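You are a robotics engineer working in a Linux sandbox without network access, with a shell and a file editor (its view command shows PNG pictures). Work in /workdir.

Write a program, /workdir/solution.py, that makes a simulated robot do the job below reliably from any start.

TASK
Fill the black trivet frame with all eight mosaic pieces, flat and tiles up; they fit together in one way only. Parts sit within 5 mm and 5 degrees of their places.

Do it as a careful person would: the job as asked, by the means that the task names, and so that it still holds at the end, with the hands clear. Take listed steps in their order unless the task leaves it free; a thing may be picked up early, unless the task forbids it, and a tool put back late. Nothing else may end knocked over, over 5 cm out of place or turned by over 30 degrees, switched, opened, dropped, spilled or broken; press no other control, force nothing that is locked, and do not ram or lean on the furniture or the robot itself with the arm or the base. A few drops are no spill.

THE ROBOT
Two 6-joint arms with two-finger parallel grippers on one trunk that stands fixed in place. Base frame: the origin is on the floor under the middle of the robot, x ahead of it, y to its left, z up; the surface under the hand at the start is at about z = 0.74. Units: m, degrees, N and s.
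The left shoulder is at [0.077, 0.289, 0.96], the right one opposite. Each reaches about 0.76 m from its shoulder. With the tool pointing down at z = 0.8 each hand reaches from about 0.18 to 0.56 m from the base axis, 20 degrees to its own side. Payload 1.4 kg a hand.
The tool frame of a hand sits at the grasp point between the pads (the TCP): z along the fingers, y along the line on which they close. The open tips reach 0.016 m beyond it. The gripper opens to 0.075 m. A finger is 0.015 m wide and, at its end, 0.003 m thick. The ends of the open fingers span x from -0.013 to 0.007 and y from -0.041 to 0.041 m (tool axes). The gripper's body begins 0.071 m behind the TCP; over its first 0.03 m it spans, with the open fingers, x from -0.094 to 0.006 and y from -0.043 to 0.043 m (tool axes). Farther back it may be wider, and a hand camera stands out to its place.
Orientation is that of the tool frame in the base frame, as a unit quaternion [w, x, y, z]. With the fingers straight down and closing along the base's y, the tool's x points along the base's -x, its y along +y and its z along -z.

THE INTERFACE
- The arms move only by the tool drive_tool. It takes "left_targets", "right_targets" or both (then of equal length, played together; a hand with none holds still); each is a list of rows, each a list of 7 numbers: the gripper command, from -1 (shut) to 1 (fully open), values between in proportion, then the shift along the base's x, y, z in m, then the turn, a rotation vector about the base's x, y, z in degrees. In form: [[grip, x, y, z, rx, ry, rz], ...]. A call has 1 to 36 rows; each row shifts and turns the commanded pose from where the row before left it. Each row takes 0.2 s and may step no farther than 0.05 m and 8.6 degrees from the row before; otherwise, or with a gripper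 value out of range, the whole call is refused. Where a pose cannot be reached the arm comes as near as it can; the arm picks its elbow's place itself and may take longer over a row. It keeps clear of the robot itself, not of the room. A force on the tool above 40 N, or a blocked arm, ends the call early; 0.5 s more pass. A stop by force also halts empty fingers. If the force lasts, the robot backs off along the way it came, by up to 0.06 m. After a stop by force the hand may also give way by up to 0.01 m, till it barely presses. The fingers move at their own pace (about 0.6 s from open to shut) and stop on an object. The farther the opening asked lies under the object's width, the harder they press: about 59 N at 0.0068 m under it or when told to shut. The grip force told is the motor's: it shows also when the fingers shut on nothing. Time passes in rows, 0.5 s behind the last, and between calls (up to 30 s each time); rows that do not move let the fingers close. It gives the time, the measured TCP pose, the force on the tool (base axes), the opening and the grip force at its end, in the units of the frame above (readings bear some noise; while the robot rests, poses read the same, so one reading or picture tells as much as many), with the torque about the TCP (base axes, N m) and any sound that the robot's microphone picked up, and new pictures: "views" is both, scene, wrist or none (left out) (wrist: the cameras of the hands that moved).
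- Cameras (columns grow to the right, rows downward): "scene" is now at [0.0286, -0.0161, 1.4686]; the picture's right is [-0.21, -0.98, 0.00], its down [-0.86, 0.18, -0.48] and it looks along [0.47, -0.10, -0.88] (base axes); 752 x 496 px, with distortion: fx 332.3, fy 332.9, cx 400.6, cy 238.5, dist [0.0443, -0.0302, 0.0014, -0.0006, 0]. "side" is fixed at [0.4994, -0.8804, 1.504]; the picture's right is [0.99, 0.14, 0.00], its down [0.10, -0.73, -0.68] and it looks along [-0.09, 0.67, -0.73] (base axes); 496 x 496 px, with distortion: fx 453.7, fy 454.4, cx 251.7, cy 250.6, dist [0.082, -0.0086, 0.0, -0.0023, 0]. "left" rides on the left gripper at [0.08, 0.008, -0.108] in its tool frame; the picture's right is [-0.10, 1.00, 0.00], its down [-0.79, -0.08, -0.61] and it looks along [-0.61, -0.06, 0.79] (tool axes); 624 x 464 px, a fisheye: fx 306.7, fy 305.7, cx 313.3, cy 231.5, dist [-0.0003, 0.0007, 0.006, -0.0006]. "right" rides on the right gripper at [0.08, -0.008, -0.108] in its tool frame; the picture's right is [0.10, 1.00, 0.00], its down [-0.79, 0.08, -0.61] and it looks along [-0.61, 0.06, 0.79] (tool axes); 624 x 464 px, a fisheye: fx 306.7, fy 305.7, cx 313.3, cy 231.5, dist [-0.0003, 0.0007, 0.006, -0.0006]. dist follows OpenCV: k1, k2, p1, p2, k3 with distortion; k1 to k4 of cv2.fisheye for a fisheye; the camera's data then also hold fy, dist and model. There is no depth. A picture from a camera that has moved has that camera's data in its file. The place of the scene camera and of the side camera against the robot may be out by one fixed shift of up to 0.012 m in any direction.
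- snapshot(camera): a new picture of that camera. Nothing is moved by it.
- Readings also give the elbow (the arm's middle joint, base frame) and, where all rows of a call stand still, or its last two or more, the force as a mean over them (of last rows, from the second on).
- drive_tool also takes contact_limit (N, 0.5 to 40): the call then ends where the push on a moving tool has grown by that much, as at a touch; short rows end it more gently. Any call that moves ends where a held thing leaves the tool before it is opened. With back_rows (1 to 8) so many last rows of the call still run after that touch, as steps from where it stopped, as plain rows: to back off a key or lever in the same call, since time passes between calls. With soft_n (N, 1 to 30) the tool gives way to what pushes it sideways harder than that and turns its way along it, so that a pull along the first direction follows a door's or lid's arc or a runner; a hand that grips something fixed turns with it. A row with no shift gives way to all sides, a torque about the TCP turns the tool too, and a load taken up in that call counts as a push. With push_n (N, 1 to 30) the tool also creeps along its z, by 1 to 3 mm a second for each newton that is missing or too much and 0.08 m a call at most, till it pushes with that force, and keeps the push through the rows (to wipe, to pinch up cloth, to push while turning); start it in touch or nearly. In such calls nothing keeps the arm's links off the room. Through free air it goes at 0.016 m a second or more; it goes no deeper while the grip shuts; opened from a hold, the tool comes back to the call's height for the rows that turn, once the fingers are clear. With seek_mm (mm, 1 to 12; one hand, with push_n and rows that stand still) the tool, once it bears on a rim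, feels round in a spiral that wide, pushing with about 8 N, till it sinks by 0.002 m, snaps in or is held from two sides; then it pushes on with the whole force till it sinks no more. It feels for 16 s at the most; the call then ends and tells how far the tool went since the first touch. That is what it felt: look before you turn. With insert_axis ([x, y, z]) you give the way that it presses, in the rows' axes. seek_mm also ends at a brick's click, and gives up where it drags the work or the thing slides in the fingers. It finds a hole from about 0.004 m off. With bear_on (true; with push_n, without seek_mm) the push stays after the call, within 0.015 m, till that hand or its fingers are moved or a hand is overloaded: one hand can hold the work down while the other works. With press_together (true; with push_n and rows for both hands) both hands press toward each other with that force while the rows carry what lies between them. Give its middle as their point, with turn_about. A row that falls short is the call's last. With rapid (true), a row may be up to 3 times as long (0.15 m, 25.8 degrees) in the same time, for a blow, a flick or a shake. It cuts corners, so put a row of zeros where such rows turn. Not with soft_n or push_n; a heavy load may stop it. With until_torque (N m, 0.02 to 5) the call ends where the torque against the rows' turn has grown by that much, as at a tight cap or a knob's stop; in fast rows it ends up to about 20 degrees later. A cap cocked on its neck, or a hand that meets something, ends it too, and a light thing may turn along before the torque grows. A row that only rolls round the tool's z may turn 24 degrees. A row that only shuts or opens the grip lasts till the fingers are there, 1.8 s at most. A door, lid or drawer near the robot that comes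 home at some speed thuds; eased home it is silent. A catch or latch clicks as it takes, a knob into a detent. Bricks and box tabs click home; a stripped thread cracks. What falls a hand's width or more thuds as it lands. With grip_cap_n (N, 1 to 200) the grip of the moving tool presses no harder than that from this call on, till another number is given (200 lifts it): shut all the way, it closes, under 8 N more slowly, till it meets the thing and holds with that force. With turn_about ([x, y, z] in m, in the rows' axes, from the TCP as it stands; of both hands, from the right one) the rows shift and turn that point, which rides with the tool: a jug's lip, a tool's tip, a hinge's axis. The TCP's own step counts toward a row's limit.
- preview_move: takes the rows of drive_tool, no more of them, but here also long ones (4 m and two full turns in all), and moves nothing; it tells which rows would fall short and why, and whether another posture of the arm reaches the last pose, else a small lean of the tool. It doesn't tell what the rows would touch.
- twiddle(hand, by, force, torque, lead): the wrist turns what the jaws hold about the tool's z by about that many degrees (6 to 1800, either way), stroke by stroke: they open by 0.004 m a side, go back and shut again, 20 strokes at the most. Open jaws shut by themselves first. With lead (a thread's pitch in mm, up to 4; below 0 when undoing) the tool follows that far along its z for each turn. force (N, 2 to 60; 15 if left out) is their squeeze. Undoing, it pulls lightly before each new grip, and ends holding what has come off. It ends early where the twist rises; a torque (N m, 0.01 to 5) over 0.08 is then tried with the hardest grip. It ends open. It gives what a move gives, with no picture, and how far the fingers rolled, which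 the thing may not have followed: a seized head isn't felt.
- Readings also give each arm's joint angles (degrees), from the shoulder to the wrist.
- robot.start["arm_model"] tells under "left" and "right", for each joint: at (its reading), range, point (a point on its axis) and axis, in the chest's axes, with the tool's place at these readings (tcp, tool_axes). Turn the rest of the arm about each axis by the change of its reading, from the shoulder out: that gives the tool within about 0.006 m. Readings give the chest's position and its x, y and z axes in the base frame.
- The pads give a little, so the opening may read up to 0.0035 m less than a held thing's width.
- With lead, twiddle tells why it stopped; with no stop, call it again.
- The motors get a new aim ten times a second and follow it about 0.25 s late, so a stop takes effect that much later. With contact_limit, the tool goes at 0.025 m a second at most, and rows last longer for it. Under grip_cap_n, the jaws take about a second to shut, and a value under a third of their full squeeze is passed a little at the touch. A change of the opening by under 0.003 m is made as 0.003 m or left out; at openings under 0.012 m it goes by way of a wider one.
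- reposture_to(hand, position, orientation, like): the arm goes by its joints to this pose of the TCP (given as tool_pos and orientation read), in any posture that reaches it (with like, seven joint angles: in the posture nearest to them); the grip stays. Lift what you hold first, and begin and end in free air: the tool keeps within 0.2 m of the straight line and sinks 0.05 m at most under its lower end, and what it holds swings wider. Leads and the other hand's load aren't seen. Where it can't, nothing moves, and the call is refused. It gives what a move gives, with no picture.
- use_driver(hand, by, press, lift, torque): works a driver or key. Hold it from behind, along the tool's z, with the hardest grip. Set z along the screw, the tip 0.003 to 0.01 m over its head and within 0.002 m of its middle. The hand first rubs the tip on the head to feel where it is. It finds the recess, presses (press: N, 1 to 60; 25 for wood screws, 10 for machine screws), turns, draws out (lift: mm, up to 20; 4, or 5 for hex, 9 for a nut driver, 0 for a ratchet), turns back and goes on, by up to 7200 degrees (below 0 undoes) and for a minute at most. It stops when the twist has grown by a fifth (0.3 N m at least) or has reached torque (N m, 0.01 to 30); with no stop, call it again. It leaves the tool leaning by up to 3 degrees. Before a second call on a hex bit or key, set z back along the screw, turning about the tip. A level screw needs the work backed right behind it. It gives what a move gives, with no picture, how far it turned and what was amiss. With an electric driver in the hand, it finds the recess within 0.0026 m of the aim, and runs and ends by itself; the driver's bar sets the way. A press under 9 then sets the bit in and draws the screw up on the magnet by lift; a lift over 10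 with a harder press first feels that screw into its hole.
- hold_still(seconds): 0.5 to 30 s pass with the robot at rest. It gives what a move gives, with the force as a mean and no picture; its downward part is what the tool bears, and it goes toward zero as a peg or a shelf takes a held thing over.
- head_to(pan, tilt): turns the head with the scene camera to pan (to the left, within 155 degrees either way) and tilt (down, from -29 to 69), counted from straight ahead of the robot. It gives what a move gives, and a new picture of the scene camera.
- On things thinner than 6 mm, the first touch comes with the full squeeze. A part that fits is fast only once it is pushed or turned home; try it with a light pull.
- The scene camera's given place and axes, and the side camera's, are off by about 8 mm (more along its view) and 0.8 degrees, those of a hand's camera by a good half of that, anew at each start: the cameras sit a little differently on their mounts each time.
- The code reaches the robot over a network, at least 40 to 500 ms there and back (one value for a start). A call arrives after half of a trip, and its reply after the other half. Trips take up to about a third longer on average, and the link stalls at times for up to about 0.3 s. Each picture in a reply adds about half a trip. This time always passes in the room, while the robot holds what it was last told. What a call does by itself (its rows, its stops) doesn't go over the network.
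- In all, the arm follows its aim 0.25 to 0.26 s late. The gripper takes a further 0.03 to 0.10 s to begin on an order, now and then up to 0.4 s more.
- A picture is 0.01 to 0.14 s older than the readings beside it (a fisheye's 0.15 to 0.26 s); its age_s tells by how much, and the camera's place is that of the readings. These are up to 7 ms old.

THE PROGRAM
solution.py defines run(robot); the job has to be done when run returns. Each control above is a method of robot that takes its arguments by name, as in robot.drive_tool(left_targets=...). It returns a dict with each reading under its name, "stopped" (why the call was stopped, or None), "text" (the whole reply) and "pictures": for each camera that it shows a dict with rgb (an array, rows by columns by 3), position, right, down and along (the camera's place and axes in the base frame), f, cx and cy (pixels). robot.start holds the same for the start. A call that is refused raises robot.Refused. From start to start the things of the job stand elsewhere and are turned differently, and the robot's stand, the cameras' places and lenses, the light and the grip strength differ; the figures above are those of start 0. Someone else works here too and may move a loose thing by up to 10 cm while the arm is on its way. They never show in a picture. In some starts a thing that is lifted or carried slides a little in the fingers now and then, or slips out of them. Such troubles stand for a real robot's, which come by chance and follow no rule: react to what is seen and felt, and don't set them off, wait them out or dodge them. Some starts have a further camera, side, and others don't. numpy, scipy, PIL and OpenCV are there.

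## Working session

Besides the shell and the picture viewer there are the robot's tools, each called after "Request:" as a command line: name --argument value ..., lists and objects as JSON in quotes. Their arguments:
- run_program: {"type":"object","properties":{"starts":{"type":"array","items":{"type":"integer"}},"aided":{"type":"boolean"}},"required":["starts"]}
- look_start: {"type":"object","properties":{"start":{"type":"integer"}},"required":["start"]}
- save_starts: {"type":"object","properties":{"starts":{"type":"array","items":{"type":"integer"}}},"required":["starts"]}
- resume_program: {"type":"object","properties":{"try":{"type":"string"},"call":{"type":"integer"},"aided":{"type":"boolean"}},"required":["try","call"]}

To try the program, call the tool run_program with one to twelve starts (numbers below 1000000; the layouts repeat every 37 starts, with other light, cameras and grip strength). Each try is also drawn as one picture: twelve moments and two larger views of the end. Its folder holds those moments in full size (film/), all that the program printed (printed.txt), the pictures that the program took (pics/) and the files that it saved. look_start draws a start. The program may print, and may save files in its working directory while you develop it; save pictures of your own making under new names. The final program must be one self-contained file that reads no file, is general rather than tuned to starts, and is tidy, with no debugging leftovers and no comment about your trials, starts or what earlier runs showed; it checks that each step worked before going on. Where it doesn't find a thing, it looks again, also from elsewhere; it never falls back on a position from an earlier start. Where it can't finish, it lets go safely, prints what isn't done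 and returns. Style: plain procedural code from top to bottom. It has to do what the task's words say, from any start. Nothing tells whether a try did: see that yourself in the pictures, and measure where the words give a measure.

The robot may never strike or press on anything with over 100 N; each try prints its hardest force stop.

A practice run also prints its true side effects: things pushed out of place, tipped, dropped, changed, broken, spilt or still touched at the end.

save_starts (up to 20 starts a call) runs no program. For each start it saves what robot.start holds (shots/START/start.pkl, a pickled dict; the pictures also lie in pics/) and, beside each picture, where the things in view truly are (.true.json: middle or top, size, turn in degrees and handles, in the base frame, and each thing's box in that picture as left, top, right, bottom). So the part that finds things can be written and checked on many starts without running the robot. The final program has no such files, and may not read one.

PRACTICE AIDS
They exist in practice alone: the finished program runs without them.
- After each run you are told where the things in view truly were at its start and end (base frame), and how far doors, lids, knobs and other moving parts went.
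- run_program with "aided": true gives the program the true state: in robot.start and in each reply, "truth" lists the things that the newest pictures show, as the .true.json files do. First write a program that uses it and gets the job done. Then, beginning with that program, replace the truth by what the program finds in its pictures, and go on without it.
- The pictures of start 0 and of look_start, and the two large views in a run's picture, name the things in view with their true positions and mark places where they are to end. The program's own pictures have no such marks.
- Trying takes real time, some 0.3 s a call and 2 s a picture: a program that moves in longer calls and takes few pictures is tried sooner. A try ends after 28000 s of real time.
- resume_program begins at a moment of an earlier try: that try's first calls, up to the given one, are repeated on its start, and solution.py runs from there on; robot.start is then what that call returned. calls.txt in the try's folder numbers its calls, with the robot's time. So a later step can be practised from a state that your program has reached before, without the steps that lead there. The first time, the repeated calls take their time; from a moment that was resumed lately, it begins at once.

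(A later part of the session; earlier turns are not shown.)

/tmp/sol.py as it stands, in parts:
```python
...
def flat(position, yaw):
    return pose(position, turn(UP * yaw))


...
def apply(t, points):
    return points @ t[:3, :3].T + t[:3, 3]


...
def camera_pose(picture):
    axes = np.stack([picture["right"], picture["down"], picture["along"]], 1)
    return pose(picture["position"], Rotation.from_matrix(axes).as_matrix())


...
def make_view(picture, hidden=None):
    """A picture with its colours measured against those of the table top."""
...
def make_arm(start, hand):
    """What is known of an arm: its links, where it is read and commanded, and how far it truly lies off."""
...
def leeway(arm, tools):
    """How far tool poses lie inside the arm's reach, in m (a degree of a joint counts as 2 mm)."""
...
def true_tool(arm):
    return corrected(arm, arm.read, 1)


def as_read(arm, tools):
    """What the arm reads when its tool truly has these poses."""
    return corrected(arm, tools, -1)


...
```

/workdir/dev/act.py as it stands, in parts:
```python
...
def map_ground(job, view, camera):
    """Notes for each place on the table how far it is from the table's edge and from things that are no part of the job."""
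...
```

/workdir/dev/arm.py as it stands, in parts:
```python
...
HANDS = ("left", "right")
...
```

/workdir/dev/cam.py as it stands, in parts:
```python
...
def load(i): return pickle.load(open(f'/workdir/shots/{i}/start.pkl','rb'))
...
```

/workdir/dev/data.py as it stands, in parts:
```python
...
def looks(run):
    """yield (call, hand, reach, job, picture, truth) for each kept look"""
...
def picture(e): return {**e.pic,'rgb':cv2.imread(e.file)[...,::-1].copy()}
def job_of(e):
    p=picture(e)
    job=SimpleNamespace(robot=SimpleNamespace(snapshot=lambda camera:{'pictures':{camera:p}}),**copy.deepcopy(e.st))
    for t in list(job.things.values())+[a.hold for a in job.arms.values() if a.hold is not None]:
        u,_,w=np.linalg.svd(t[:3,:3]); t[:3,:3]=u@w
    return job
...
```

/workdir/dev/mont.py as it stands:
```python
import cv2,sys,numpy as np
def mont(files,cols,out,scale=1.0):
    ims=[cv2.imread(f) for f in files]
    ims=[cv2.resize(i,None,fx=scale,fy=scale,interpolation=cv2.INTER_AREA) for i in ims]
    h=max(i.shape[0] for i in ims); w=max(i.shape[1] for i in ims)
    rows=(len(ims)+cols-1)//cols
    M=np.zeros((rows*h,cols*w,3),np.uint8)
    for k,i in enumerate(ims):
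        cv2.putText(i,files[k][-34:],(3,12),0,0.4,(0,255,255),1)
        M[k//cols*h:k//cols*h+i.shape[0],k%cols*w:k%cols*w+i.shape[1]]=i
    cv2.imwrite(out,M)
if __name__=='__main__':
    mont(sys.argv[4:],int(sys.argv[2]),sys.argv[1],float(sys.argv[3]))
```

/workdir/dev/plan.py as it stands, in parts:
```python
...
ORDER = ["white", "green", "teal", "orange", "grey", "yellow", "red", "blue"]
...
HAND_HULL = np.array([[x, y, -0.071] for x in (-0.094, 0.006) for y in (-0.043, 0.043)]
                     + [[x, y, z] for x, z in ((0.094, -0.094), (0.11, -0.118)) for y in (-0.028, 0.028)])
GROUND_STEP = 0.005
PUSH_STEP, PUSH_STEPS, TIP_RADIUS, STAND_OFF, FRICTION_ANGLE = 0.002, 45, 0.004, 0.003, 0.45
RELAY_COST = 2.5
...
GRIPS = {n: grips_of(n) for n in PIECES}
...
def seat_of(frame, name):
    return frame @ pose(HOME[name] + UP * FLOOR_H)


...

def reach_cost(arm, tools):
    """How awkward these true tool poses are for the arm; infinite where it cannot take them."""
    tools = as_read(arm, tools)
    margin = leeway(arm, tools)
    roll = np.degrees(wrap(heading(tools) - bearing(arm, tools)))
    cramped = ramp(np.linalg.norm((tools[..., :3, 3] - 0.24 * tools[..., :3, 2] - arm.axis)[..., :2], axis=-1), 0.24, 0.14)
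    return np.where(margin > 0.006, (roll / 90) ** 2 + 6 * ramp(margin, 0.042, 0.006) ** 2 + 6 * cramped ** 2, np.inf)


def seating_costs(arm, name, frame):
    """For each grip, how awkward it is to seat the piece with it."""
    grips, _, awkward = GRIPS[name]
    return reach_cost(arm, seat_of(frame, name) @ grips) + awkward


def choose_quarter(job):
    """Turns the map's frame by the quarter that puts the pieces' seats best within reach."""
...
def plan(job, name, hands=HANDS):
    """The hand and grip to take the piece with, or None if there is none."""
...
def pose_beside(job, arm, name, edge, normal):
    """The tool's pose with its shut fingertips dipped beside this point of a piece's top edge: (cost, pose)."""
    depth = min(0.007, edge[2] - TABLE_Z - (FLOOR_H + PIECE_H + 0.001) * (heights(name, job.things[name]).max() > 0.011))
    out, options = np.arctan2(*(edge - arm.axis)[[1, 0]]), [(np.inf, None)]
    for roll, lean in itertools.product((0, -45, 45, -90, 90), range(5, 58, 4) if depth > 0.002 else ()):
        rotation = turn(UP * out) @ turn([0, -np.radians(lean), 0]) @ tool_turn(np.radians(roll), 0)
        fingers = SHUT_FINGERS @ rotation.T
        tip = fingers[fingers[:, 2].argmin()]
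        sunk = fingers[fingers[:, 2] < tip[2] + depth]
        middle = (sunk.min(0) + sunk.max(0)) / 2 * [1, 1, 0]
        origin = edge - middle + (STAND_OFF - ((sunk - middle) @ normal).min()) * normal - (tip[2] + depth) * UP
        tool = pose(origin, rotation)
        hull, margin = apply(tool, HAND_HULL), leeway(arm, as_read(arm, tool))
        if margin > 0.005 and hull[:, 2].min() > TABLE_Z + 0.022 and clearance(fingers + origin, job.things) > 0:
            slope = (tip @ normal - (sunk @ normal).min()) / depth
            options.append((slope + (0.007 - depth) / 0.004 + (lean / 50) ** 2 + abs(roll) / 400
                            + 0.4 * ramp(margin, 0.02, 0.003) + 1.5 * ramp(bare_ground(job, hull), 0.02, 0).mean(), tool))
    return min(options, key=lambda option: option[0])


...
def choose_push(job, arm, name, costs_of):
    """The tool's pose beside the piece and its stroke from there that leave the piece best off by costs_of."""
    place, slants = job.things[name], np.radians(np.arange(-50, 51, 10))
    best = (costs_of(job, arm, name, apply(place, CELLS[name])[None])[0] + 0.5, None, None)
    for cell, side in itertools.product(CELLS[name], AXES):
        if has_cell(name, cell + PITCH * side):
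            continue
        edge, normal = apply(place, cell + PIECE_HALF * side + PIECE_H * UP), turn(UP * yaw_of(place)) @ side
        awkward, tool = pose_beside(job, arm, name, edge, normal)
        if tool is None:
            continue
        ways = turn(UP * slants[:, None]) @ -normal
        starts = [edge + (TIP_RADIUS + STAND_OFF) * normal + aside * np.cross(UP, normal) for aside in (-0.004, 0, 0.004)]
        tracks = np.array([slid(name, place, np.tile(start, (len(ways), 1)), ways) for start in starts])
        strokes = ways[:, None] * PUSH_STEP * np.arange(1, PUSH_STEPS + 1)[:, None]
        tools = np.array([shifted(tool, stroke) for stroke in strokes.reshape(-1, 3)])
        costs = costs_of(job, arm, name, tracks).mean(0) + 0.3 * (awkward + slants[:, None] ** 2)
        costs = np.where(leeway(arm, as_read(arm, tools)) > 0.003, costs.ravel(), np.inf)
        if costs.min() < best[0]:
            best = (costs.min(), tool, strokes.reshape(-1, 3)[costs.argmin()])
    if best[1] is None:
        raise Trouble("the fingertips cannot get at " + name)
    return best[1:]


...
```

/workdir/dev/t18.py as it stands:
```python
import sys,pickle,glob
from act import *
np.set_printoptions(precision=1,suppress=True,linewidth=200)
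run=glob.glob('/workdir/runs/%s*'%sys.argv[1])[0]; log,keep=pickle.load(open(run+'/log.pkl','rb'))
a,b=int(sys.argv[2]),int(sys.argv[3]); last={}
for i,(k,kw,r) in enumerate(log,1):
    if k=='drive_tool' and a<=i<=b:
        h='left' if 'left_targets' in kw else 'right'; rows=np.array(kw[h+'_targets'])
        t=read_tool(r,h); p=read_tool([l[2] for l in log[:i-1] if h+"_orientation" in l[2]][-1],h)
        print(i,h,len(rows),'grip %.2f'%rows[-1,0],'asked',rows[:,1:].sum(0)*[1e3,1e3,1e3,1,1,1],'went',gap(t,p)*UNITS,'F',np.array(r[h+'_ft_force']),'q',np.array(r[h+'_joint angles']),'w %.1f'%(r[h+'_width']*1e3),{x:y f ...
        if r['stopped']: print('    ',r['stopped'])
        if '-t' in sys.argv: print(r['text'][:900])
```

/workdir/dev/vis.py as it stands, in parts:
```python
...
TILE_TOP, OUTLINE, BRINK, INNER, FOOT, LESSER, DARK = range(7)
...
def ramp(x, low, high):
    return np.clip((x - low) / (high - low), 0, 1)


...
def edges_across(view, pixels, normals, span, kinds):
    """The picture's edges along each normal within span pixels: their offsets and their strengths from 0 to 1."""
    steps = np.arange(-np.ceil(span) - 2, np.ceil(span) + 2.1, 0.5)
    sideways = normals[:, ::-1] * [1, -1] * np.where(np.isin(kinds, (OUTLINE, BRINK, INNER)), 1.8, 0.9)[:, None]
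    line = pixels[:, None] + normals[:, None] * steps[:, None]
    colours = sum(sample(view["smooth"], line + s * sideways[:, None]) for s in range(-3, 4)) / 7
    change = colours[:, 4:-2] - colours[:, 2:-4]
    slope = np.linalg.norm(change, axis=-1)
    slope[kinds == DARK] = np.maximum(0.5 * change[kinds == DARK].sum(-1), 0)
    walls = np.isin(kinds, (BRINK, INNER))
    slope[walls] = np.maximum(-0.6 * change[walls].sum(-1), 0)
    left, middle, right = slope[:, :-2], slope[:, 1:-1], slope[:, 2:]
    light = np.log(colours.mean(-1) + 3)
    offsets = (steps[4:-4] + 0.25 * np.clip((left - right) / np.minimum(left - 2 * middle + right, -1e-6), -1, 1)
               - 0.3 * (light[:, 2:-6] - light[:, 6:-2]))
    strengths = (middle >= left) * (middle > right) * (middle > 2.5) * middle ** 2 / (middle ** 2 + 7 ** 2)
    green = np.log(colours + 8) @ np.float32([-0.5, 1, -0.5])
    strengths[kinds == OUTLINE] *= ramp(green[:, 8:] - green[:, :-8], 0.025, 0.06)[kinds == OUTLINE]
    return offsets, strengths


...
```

View /tmp/m.png

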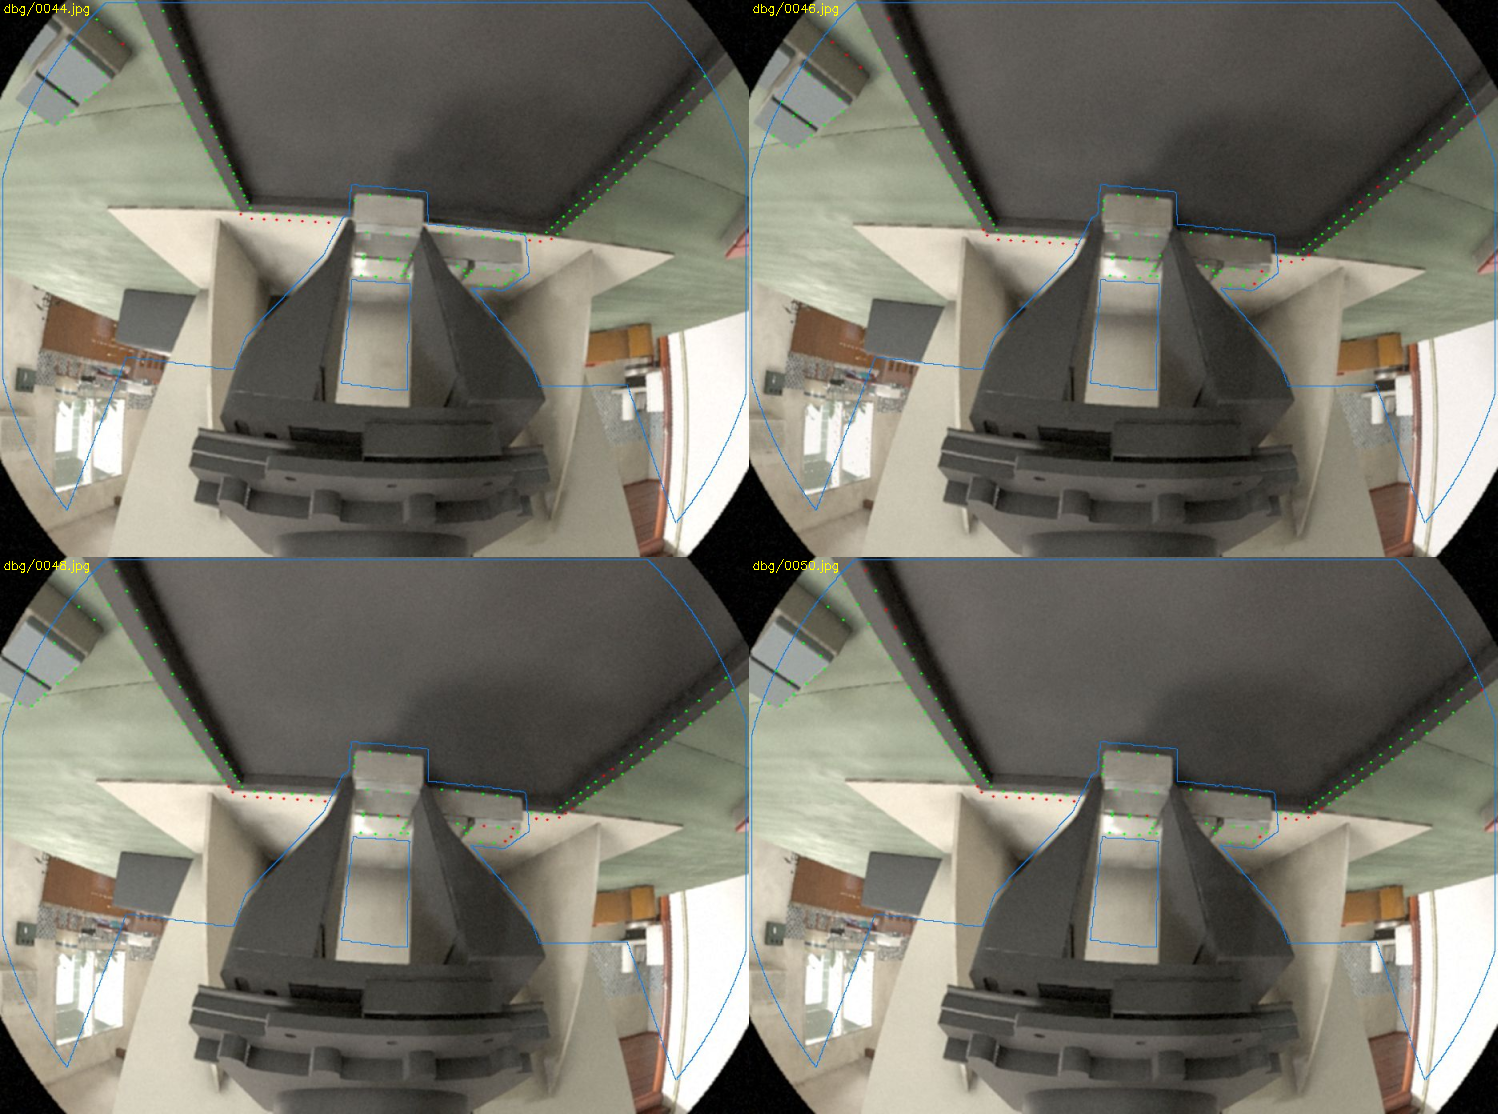

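```bash
cd /workdir/dev; python ev.py 025_start5 025_start2 023_start33 023_start36; python - <<'E'
s=open('vis.py').read()
s=s.replace('''    strengths[kinds == OUTLINE] *= ramp(green[:, 8:] - green[:, :-8], 0.025, 0.06)[kinds == OUTLINE]
''','''    leaves = np.maximum(ramp(green[:, 8:] - green[:, :-8], 0.025, 0.06), ramp(light[:, 8:] - light[:, :-8], 0.5, 0.7))
    strengths[kinds == OUTLINE] *= leaves[kinds == OUTLINE]
''')
open('vis.py','w').write(s)
E
python ev.py 025_start5 025_start2 023_start33 023_start36
```

```text
held   189 mean [-2.09, 1.0, 0.5, 0.31, -0.15] sd [4.16, 1.77, 0.67, 0.89, 0.86] max [12.1  5.9  2.3  4.4  9. ]
placed 820 mean [-0.2, 0.03, 0.0, 0.02, 0.0] sd [0.6, 0.72, 0.0, 0.46, 0.0] max [2.8 2.  0.  3.4 0. ]
lost 24
held   210 mean [-0.53, 0.28, 0.56, -0.07, -0.16] sd [1.45, 0.81, 0.68, 0.54, 0.83] max [6.4 5.1 2.3 4.1 8.9]
placed 820 mean [-0.21, 0.03, 0.0, 0.02, 0.0] sd [0.6, 0.73, 0.0, 0.45, 0.0] max [2.8 3.  0.  3.4 0. ]
lost 3
```

```bash
cd /workdir/dev; awk -F'[][]' '/saved at call 3[0-9] /{p=1} /saved at call 1[1-9][0-9] /{p=0} p' ../runs/025_start4/out.txt | grep -v survey | cut -c1-200 | head -70; python t18.py 025_start4 44 53
```

```text
--- saved at call 37 clock 66.8 placed 1
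[37] plan green right 49 lean 14 cost 3.2 direct
[42] look teal 36/1.00 green 60/0.93
[42] plan green right 49 lean 14 cost 3.3 direct
[44] look teal 60/1.00 green 53/0.93
[44]   pick miss [ -0.4  -0.1 -24.7   0.1   0.    0.1]
   !call 46 drive_tool  ["right hand out of reach, approached as far as the arm can: row 2 (row 2: the arm would meet the robot's body; short by 0.006 m and 0.0 degrees)"]
[46]   at grasp [ -3.2   0.1 -10.6   0.1   0.    0.1]
Trouble: missed the grip on green
--- saved at call 49 clock 96.2 placed 1
[49] plan green right 50 lean 22 cost 3.7 direct
[51] look teal 60/0.98 green 60/0.93
[51] plan green right 50 lean 22 cost 3.7 direct
[53] look teal 60/0.97
[54] look teal 60/0.97
[54] askew green 0.00 heights [-0.5 -0.5 -0.5 -0.5 -0.5]
Trouble: lost sight of green
--- saved at call 54 clock 100.3 placed 1
--- saved at call 57 clock 111.8 placed 1
[57] plan green right 55 lean 14 cost 4.1 direct
[60] look teal 60/0.99 green 60/0.92
[60] plan green right 55 lean 14 cost 4.1 direct
[62] look teal 60/1.00
[63] look teal 60/1.00
[63] askew green 0.44 heights [-0.6 -0.7 -1.3 -2.  -3.4]
Trouble: lost sight of green
--- saved at call 63 clock 126.6 placed 1
--- saved at call 66 clock 138.2 placed 1
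[66] plan green right 51 lean 28 cost 4.4 direct
[69] look teal 60/1.00 green 60/0.94
[69] plan green right 51 lean 28 cost 4.4 direct
   !call 70 drive_tool  ["right hand out of reach, approached as far as the arm can: row 2 (row 2: the arm would meet the robot's body; short by 0.013 m and 0.0 degrees)"]
[71] look 
[72] look 
[72] askew green 0.00 heights [-0. -0. -0. -0. -0.]
Trouble: lost sight of green
--- saved at call 72 clock 152.5 placed 1
--- saved at call 75 clock 163.9 placed 1
[75] plan green right 49 lean 14 cost 4.6 direct
[78] look teal 60/1.00 green 60/0.90
[78] plan green right 56 lean 22 cost 4.6 direct
[80] look 
[81] look 
[81] askew green 0.00 heights [-0. -0. -0. -0. -0.]
Trouble: lost sight of green
--- saved at call 81 clock 178.9 placed 1
--- saved at call 86 clock 190.3 placed 1
[86] plan green right 49 lean 14 cost 4.5 direct
[89] look teal 60/1.00 green 60/0.95
[89] plan green right 49 lean 14 cost 4.6 direct
[91] look teal 60/1.00 green 52/0.96
[91]   pick miss [ -2.3   2.  -26.9  -0.2  -0.2  -0.4]
   !call 93 drive_tool  ["right hand out of reach, approached as far as the arm can: row 2 (row 2: the arm would meet the robot's body; short by 0.006 m and 0.0 degrees)"]
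[93]   at grasp [ -3.7  -1.1 -11.8  -0.   -0.3   0.2]
Trouble: missed the grip on green
--- saved at call 96 clock 216.3 placed 1
[96] plan green left 36 lean 5 cost 4.8 direct
[100] look teal 26/0.91 green 60/0.96
[100] plan green left 30 lean 5 cost 4.5 direct
[102] look green 49/0.87
[102]   pick miss [  1.6   3.8 -24.1  -0.2  -0.    0.3]
[104]   at grasp [-0.2 -0.  -0.   0.   0.2  0. ]
[107] held green 35/0.92 [ 0.2 -0.2  0.5  0.4 -0.   0. ]
[107] look 
[109] held green 34/0.97 [ 0.5  0.3 -0.6 -0.5 -0.5 -0.5]
[109] look frame 42/0.97 white 21/1.00 teal 60/0.99
[109]   enter 0 free -1.6 of 4.0 off [ 5.1 13.6 37.6  1.4 -0.7  1. ] levels [37.8 37.  37.6 38.2 38.6]
[111] held green 33/0.96 [ 0.4  0.3 -0.5 -0.1  0.2 -0. ]
[111] look frame 60/0.96 white 12/1.00 teal 60/1.00
[111]   enter 1 free 2.8 of 4.0 off [ 1.3  2.6 31.3  0.3 -0.3  0.4] levels [31.3 31.2 31.3 31.4 31.6]
45 right 4 grip 0.09 asked [ -0.1   0.3 -10.7  -0.    0.   -0.3] went [ -0.1   0.5 -11.2   0.1   0.    0. ] F [ 0.1 -0.3  1.1] q [69.5 61.2  0.  55.6 49.1 98.9 45.3] w 41.0 {}
46 right 4 grip 0.09 asked [  0.   0. -12.  -0.  -0.  -0.] went [ 0.  -0.3 -2.4 -0.1 -0.  -0. ] F [0.2 0.  2.1] q [69.5 61.4  0.  55.7 48.9 98.9 45.4] w 41.0 {'contact_limit': 14}
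47 right 2 grip -1.00 asked [0. 0. 0. 0. 0. 0.] went [-0.1 -0.3 -0.5  0.   0.   0. ] F [0.8 0.9 1. ] q [69.5 61.5  0.  55.8 48.8 98.9 45.4] w 0.0 {}
48 right 2 grip -0.07 asked [0. 0. 0. 0. 0. 0.] went [ 0.  -0.1  0.1  0.   0.   0. ] F [-0.2  1.4  1. ] q [69.5 61.4  0.  55.8 48.8 98.9 45.4] w 35.0 {}
49 right 8 grip -0.07 asked [-0. -0. 45. -0.  0. -0.] went [ 0.2  1.1 43.6 -0.  -0.   0.1] F [ 4.3  9.5 -0.7] q [69.5 59.3  0.  49.8 56.9 98.9 45.3] w 35.0 {}
50 right 5 grip 1.00 asked [-1.4 -0.9 13.5  2.8 -6.3 -0.5] went [-3.  -2.5 11.4  2.2 -5.8 -0.3] F [ 2.5  4.5 -1.7] q [ 71.4  52.5   0.   60.5  49.2 103.9  45.9] w 75.0 {}
52 right 5 grip 0.09 asked [  0.6   0.2 -44.    0.1  -0.1  -0. ] went [  2.3   1.1 -39.2   1.   -0.5  -0.2] F [-1.   1.   1.4] q [ 71.2  54.3   0.   66.6  40.2 104.2  46. ] w 41.0 {}
```

```bash
cd /workdir/runs/025_start4; python ../../dev/mont.py /tmp/m.png 2 0.8 dbg/0051.jpg dbg/0053.jpg dbg/0062.jpg dbg/0080.jpg
```

```text
(no output)
```

View /tmp/m.png

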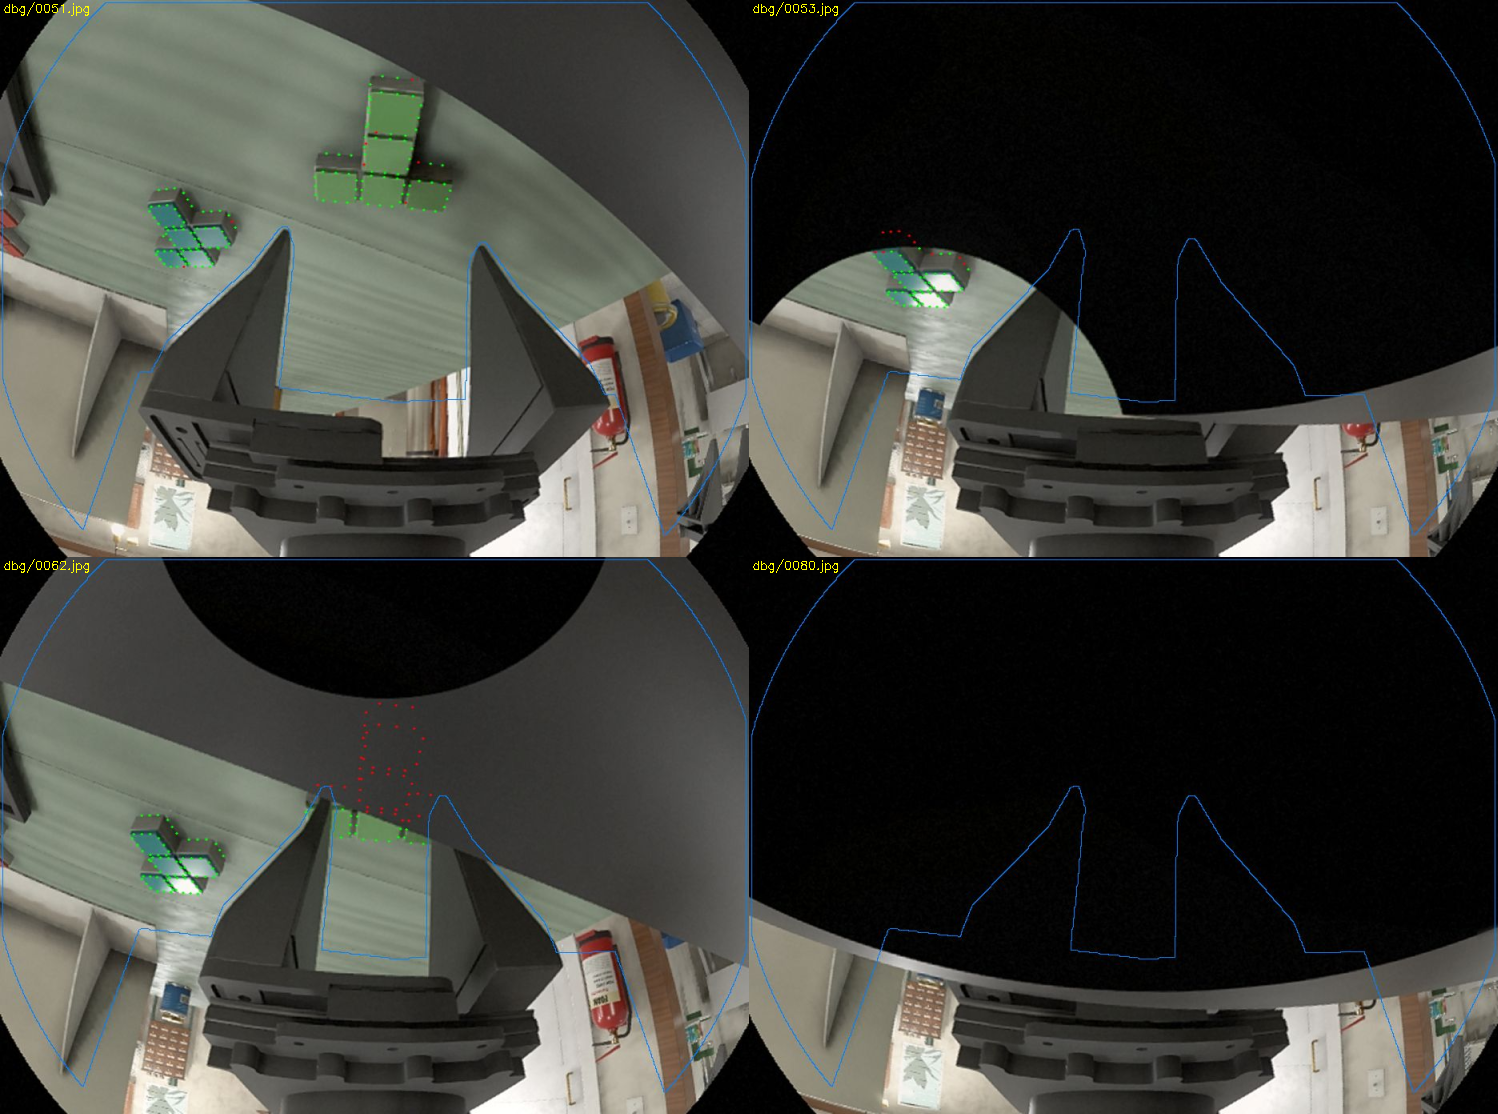

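```bash
cd /workdir/dev; cat > t22.py <<'E'
from act import *
from data import *
np.set_printoptions(precision=3,suppress=True)
for e in looks('025_start4'):
    if e.n in (42,44,51,53,60,62,69,71,80):
        job=job_of(e); a=job.arms[e.hand]; cam=true_tool(a)@a.mount
        print(e.n,'camera',cam[:3,3],'read cam',np.array(e.pic['position']),'tool',a.read[:3,3])
        if e.n in(51,62,42,60):
            pic=picture(e); g=pic['rgb'].astype(float); green=(g[...,1]-(g[...,0]+g[...,2])/2)
            pts=[]
            for u in (230,280,330,380):
                col=cv2.GaussianBlur(green,(0,0),1.5)[:,u]; v=np.argmax(col>6)
                if v<3: continue
                th=np.hypot((u-pic['cx'])/pic['f'],(v-pic['cy'])/pic['fy']); d=np.r_[np.array([(u-pic['cx'])/pic['f'],(v-pic['cy'])/pic['fy']])/th*np.sin(th),np.cos(th)]
                w=cam[:3,:3]@d; pts.append(w[0]/w[2])
            print('    slopes dx/dz',np.array(pts))
E
python t22.py; python mont.py /tmp/m.png 2 1.2 ../shots/4/pics/000_scene.png $(ls ../shots/*/pics/000_side.png | head -1)
```

```text
42 camera [0.146 0.104 0.921] read cam [0.141 0.107 0.919] tool [0.235 0.16  0.837]
    slopes dx/dz [-0.276 -0.271 -0.263 -0.254]
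44 camera [0.149 0.14  0.876] read cam [0.146 0.139 0.879] tool [0.239 0.195 0.798]
51 camera [0.138 0.134 0.903] read cam [0.136 0.135 0.909] tool [0.236 0.193 0.839]
    slopes dx/dz [-0.407 -0.404 -0.401 -0.394]
53 camera [0.14  0.134 0.86 ] read cam [0.137 0.136 0.867] tool [0.238 0.194 0.8  ]
60 camera [0.143 0.128 0.921] read cam [0.14  0.127 0.928] tool [0.232 0.185 0.846]
    slopes dx/dz [-0.281 -0.277 -0.27  -0.266]
62 camera [0.138 0.131 0.875] read cam [0.135 0.131 0.881] tool [0.227 0.188 0.799]
    slopes dx/dz [-1.033 -1.026 -1.004]
69 camera [0.138 0.127 0.894] read cam [0.135 0.129 0.9  ] tool [0.241 0.191 0.845]
71 camera [0.133 0.13  0.862] read cam [0.13  0.131 0.868] tool [0.237 0.192 0.812]
80 camera [0.128 0.127 0.861] read cam [0.127 0.127 0.867] tool [0.227 0.186 0.798]
```

View /tmp/m.png

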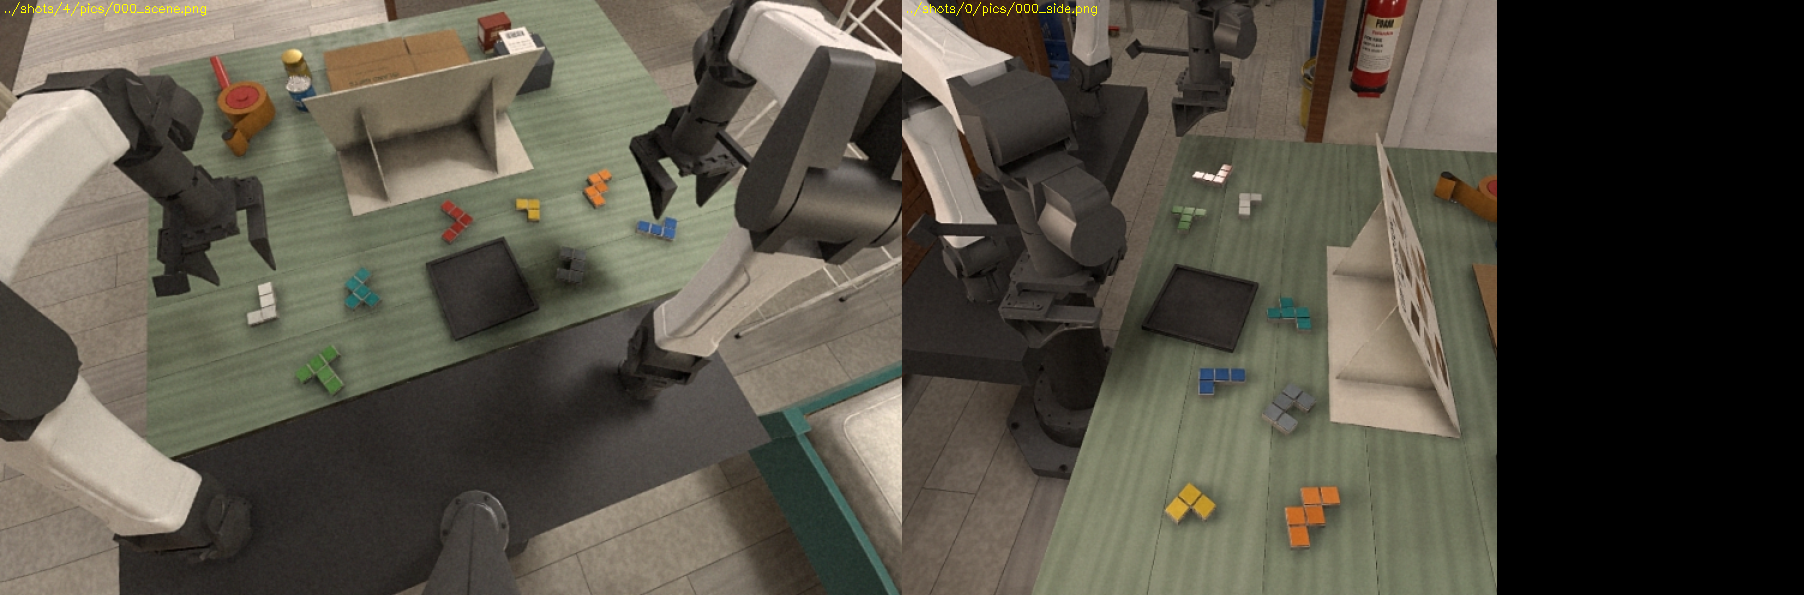

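```bash
cd /workdir/dev; python - <<'E'
s=open('plan.py').read()
s=s.replace('''    return np.where(margin > 0.006, (roll / 90) ** 2 + 6 * ramp(margin, 0.042, 0.006) ** 2 + 6 * cramped ** 2, np.inf)
''','''    ahead = off_plate(tools)
    costs = (roll / 90) ** 2 + 6 * ramp(margin, 0.042, 0.006) ** 2 + 6 * cramped ** 2 + 3 * ramp(ahead, 0.035, 0.008) ** 2
    return np.where((margin > 0.006) & (ahead > 0.008), costs, np.inf)
''')
s=s.replace('''def reach_cost(''','''def off_plate(tools):
    """How far the hand and its camera stay ahead of the plate on which the arms stand."""
    return (tools[..., 0, :3] @ HAND_HULL.T).min(-1) + tools[..., 0, 3] - PLATE_EDGE


def reach_cost(''')
s=s.replace("GROUND_STEP = 0.005\n","PLATE_EDGE = 0.16\nGROUND_STEP = 0.005\n")
s=s.replace("hull, margin = apply(tool, HAND_HULL), leeway(arm, as_read(arm, tool))","hull, margin = apply(tool, HAND_HULL), min(leeway(arm, as_read(arm, tool)), off_plate(tool))")
s=s.replace("costs = np.where(leeway(arm, as_read(arm, tools)) > 0.003, costs.ravel(), np.inf)","costs = np.where(np.minimum(leeway(arm, as_read(arm, tools)), off_plate(tools)) > 0.003, costs.ravel(), np.inf)")
open('plan.py','w').write(s)
E
cat cam.py | head -30; cat > t23.py <<'E'
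import pickle,json,sys
from act import *
import plan as P
for k in map(int,sys.argv[1:]):
    st=pickle.load(open('/workdir/shots/%d/start.pkl'%k,'rb'))
    tr=json.load(open('/workdir/shots/%d/pics/000_scene.true.json'%k)); tr=tr if isinstance(tr,list) else tr['things']
    job=SimpleNamespace(arms={h:make_arm(st,h) for h in HANDS},things={},placed=[],checked=set(PIECES+['frame']),askew=set(),shunned={(n,h):np.zeros(len(GRIPS[n][0])) for n in PIECES for h in HANDS})
    from data import SIZE
    tt=[t for t in tr if t['name'] in('mosaic piece','trivet frame')]
    if len(tt)<9: print(k,'only',len(tt)); continue
    for n,t in zip(['frame','yellow','white','blue','teal','grey','green','orange','red'],tt): job.things[n]=flat([*t['centre'][:2],TABLE_Z],np.radians(t['yaw']))
    pic=st['pictures']['scene']; map_ground(job,make_view(pic),camera_pose(pic))
    choose_quarter(job); out=[]
    for n in ORDER:
        s=''
        for _ in range(4):
            c=plan(job,n)
            if c is None: s+='X'; break
            s+=c.arm.hand[0]
            if c.spot is None: s+='%.0f'%seating_costs(c.arm,n,job.things['frame'])[c.grip]; break
            job.things[n]=c.spot
        job.things[n]=seat_of(job.things['frame'],n); job.placed.append(n); out.append(n[:2]+':'+s)
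    print(k,job.things['frame'][:2,3].round(2),*out,flush=True)
E
(python t23.py $(seq 0 2 36) > /tmp/a.txt & python t23.py $(seq 1 2 35) > /tmp/b.txt; wait); sort -n /tmp/a.txt /tmp/b.txt
```

```text
import numpy as np, cv2, pickle, json
def cam_R(p): return np.stack([np.array(p['right']),np.array(p['down']),np.array(p['along'])],1)
def proj_c(p,X):
    X=np.asarray(X,float); d=p['dist']
    if p['model']=='fisheye':
        r=np.hypot(X[...,0],X[...,1])+1e-12; th=np.arctan2(r,X[...,2]); t2=th*th
        s=th*(1+t2*(d[0]+t2*(d[1]+t2*(d[2]+t2*d[3]))))/r
        x=X[...,0]*s;y=X[...,1]*s
    else:
        a=X[...,0]/X[...,2];b=X[...,1]/X[...,2];r2=a*a+b*b
        k=1+r2*(d[0]+r2*(d[1]+r2*d[4]))
        x=a*k+2*d[2]*a*b+d[3]*(r2+2*a*a); y=b*k+d[2]*(r2+2*b*b)+2*d[3]*a*b
    return np.stack([p['f']*x+p['cx'],p['fy']*y+p['cy']],-1)
def proj(p,X): return proj_c(p,(np.asarray(X)-np.array(p['position']))@cam_R(p))
def top(p,x0,x1,y0,y1,z,res):
    xs=np.arange(x1,x0,-res);ys=np.arange(y1,y0,-res)
    X,Y=np.meshgrid(xs,ys,indexing='ij')
    uv=proj(p,np.stack([X,Y,np.full_like(X,z)],-1)).astype(np.float32)
    return cv2.remap(p['rgb'],uv[...,0],uv[...,1],cv2.INTER_CUBIC)
def load(i): return pickle.load(open(f'/workdir/shots/{i}/start.pkl','rb'))
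def truth(i):
    th={}
    for c in load(i)['pictures']:
        for t in json.load(open(f'/workdir/shots/{i}/pics/000_{c}.true.json'))['things']:
            th[tuple(t['centre'])]=t
    return list(th.values())
0 [ 0.39 -0.19] wh:lr1 gr:r2 te:r1 or:r4 gr:r2 ye:r2 re:lr3 bl:r3
1 [ 0.41 -0.16] wh:l4 gr:l4 te:l2 or:r2 gr:rl2 ye:r3 re:lr3 bl:r2
2 [ 0.62 -0.16] wh:r5 gr:lr5 te:lr3 or:rr3 gr:rr3 ye:r3 re:lr2 bl:r4
3 [ 0.43 -0.03] wh:l2 gr:l3 te:r2 or:r2 gr:r3 ye:r2 re:ll2 bl:r3
4 [ 0.33 -0.14] wh:lr1 gr:l3 te:l2 or:r2 gr:rl2 ye:r2 re:r3 bl:r2
5 [ 0.62 -0.2 ] wh:lr4 gr:r4 te:lr2 or:r3 gr:r3 ye:rr2 re:lr2 bl:rr4
6 [ 0.54 -0.12] wh:r2 gr:lr3 te:r1 or:r5 gr:r2 ye:rr2 re:lr2 bl:r2
7 [ 0.47 -0.11] wh:l7 gr:ll3 te:lr2 or:r2 gr:r3 ye:r2 re:lr3 bl:r2
8 [ 0.47 -0.11] wh:lr2 gr:l4 te:l1 or:rr2 gr:r3 ye:r2 re:lr2 bl:r3
9 [ 0.5  -0.11] wh:lr2 gr:l4 te:lr1 or:r3 gr:rr2 ye:r2 re:r3 bl:rr2
10 [ 0.44 -0.07] wh:l2 gr:r5 te:rr1 or:r2 gr:r3 ye:r2 re:lr2 bl:rl2
11 [ 0.51 -0.23] wh:lr2 gr:r5 te:lr1 or:r4 gr:r3 ye:r2 re:r3 bl:r2
12 [ 0.51 -0.06] wh:l5 gr:ll3 te:r2 or:r2 gr:r2 ye:rr3 re:lr3 bl:r2
13 [ 0.45 -0.04] wh:lr2 gr:l2 te:l1 or:r2 gr:r3 ye:r2 re:l3 bl:r2
14 [ 0.46 -0.25] wh:r2 gr:r3 te:r1 or:r4 gr:r2 ye:rr3 re:r2 bl:r2
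15 [ 0.5  -0.17] wh:rr2 gr:lr2 te:r1 or:r4 gr:rr3 ye:r2 re:lr2 bl:rr2
16 [ 0.4  -0.08] wh:l1 gr:l2 te:r1 or:r2 gr:r3 ye:r2 re:l4 bl:r2
17 [ 0.44 -0.24] wh:lr2 gr:r6 te:r4 or:r2 gr:r3 ye:r2 re:r4 bl:r2
18 [ 0.36 -0.11] wh:l1 gr:l3 te:l1 or:r3 gr:rl2 ye:l3 re:lr3 bl:r2
19 [ 0.5  -0.09] wh:lr3 gr:l4 te:l2 or:r3 gr:r5 ye:r3 re:lr4 bl:rr2
20 [ 0.37 -0.22] wh:r2 gr:lr2 te:r3 or:r3 gr:r3 ye:r3 re:lr3 bl:r2
21 [ 0.5  -0.16] wh:r2 gr:lr2 te:r1 or:r2 gr:r3 ye:r2 re:lr2 bl:r5
22 [ 0.4  -0.18] wh:r3 gr:lr3 te:r1 or:r4 gr:rl2 ye:r2 re:lr3 bl:r4
23 [ 0.45 -0.06] wh:r3 gr:r2 te:l1 or:rr2 gr:r2 ye:r2 re:l3 bl:r4
24 [ 0.59 -0.24] wh:lr2 gr:r4 te:r4 or:r4 gr:r7 ye:r2 re:r5 bl:r2
25 [ 0.41 -0.21] wh:lr2 gr:lr3 te:r1 or:r2 gr:r3 ye:rr3 re:r4 bl:r2
26 [ 0.48 -0.18] wh:lr2 gr:lr2 te:lr1 or:r2 gr:r5 ye:r3 re:r4 bl:r4
27 [ 0.47 -0.06] wh:l4 gr:ll3 te:l1 or:r2 gr:r3 ye:rr2 re:r4 bl:r2
28 [ 0.42 -0.31] wh:lr2 gr:r6 te:r4 or:X gr:r3 ye:r3 re:r3 bl:rr2
29 [ 0.48 -0.15] wh:r2 gr:lr3 te:l3 or:r3 gr:rr2 ye:r2 re:r3 bl:r4
30 [ 0.52 -0.06] wh:l7 gr:ll3 te:l2 or:r3 gr:rr2 ye:r2 re:r3 bl:r2
31 [ 0.51 -0.12] wh:lr1 gr:lr2 te:lr1 or:r2 gr:r4 ye:r2 re:lr2 bl:r2
32 [ 0.58 -0.13] wh:lr3 gr:lr4 te:r2 or:rr3 gr:X ye:r2 re:r4 bl:rr3
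33 [ 0.6  -0.08] wh:lr4 gr:X te:r5 or:r2 gr:r7 ye:r3 re:r4 bl:r3
34 [ 0.42 -0.1 ] wh:ll1 gr:l3 te:l2 or:r2 gr:r6 ye:r2 re:l4 bl:r3
35 [ 0.52 -0.14] wh:lr2 gr:r3 te:r4 or:r6 gr:rr2 ye:r2 re:r3 bl:r2
36 [ 0.54 -0.25] wh:lr2 gr:lr3 te:r1 or:X gr:rr2 ye:r2 re:lr3 bl:rr2
```

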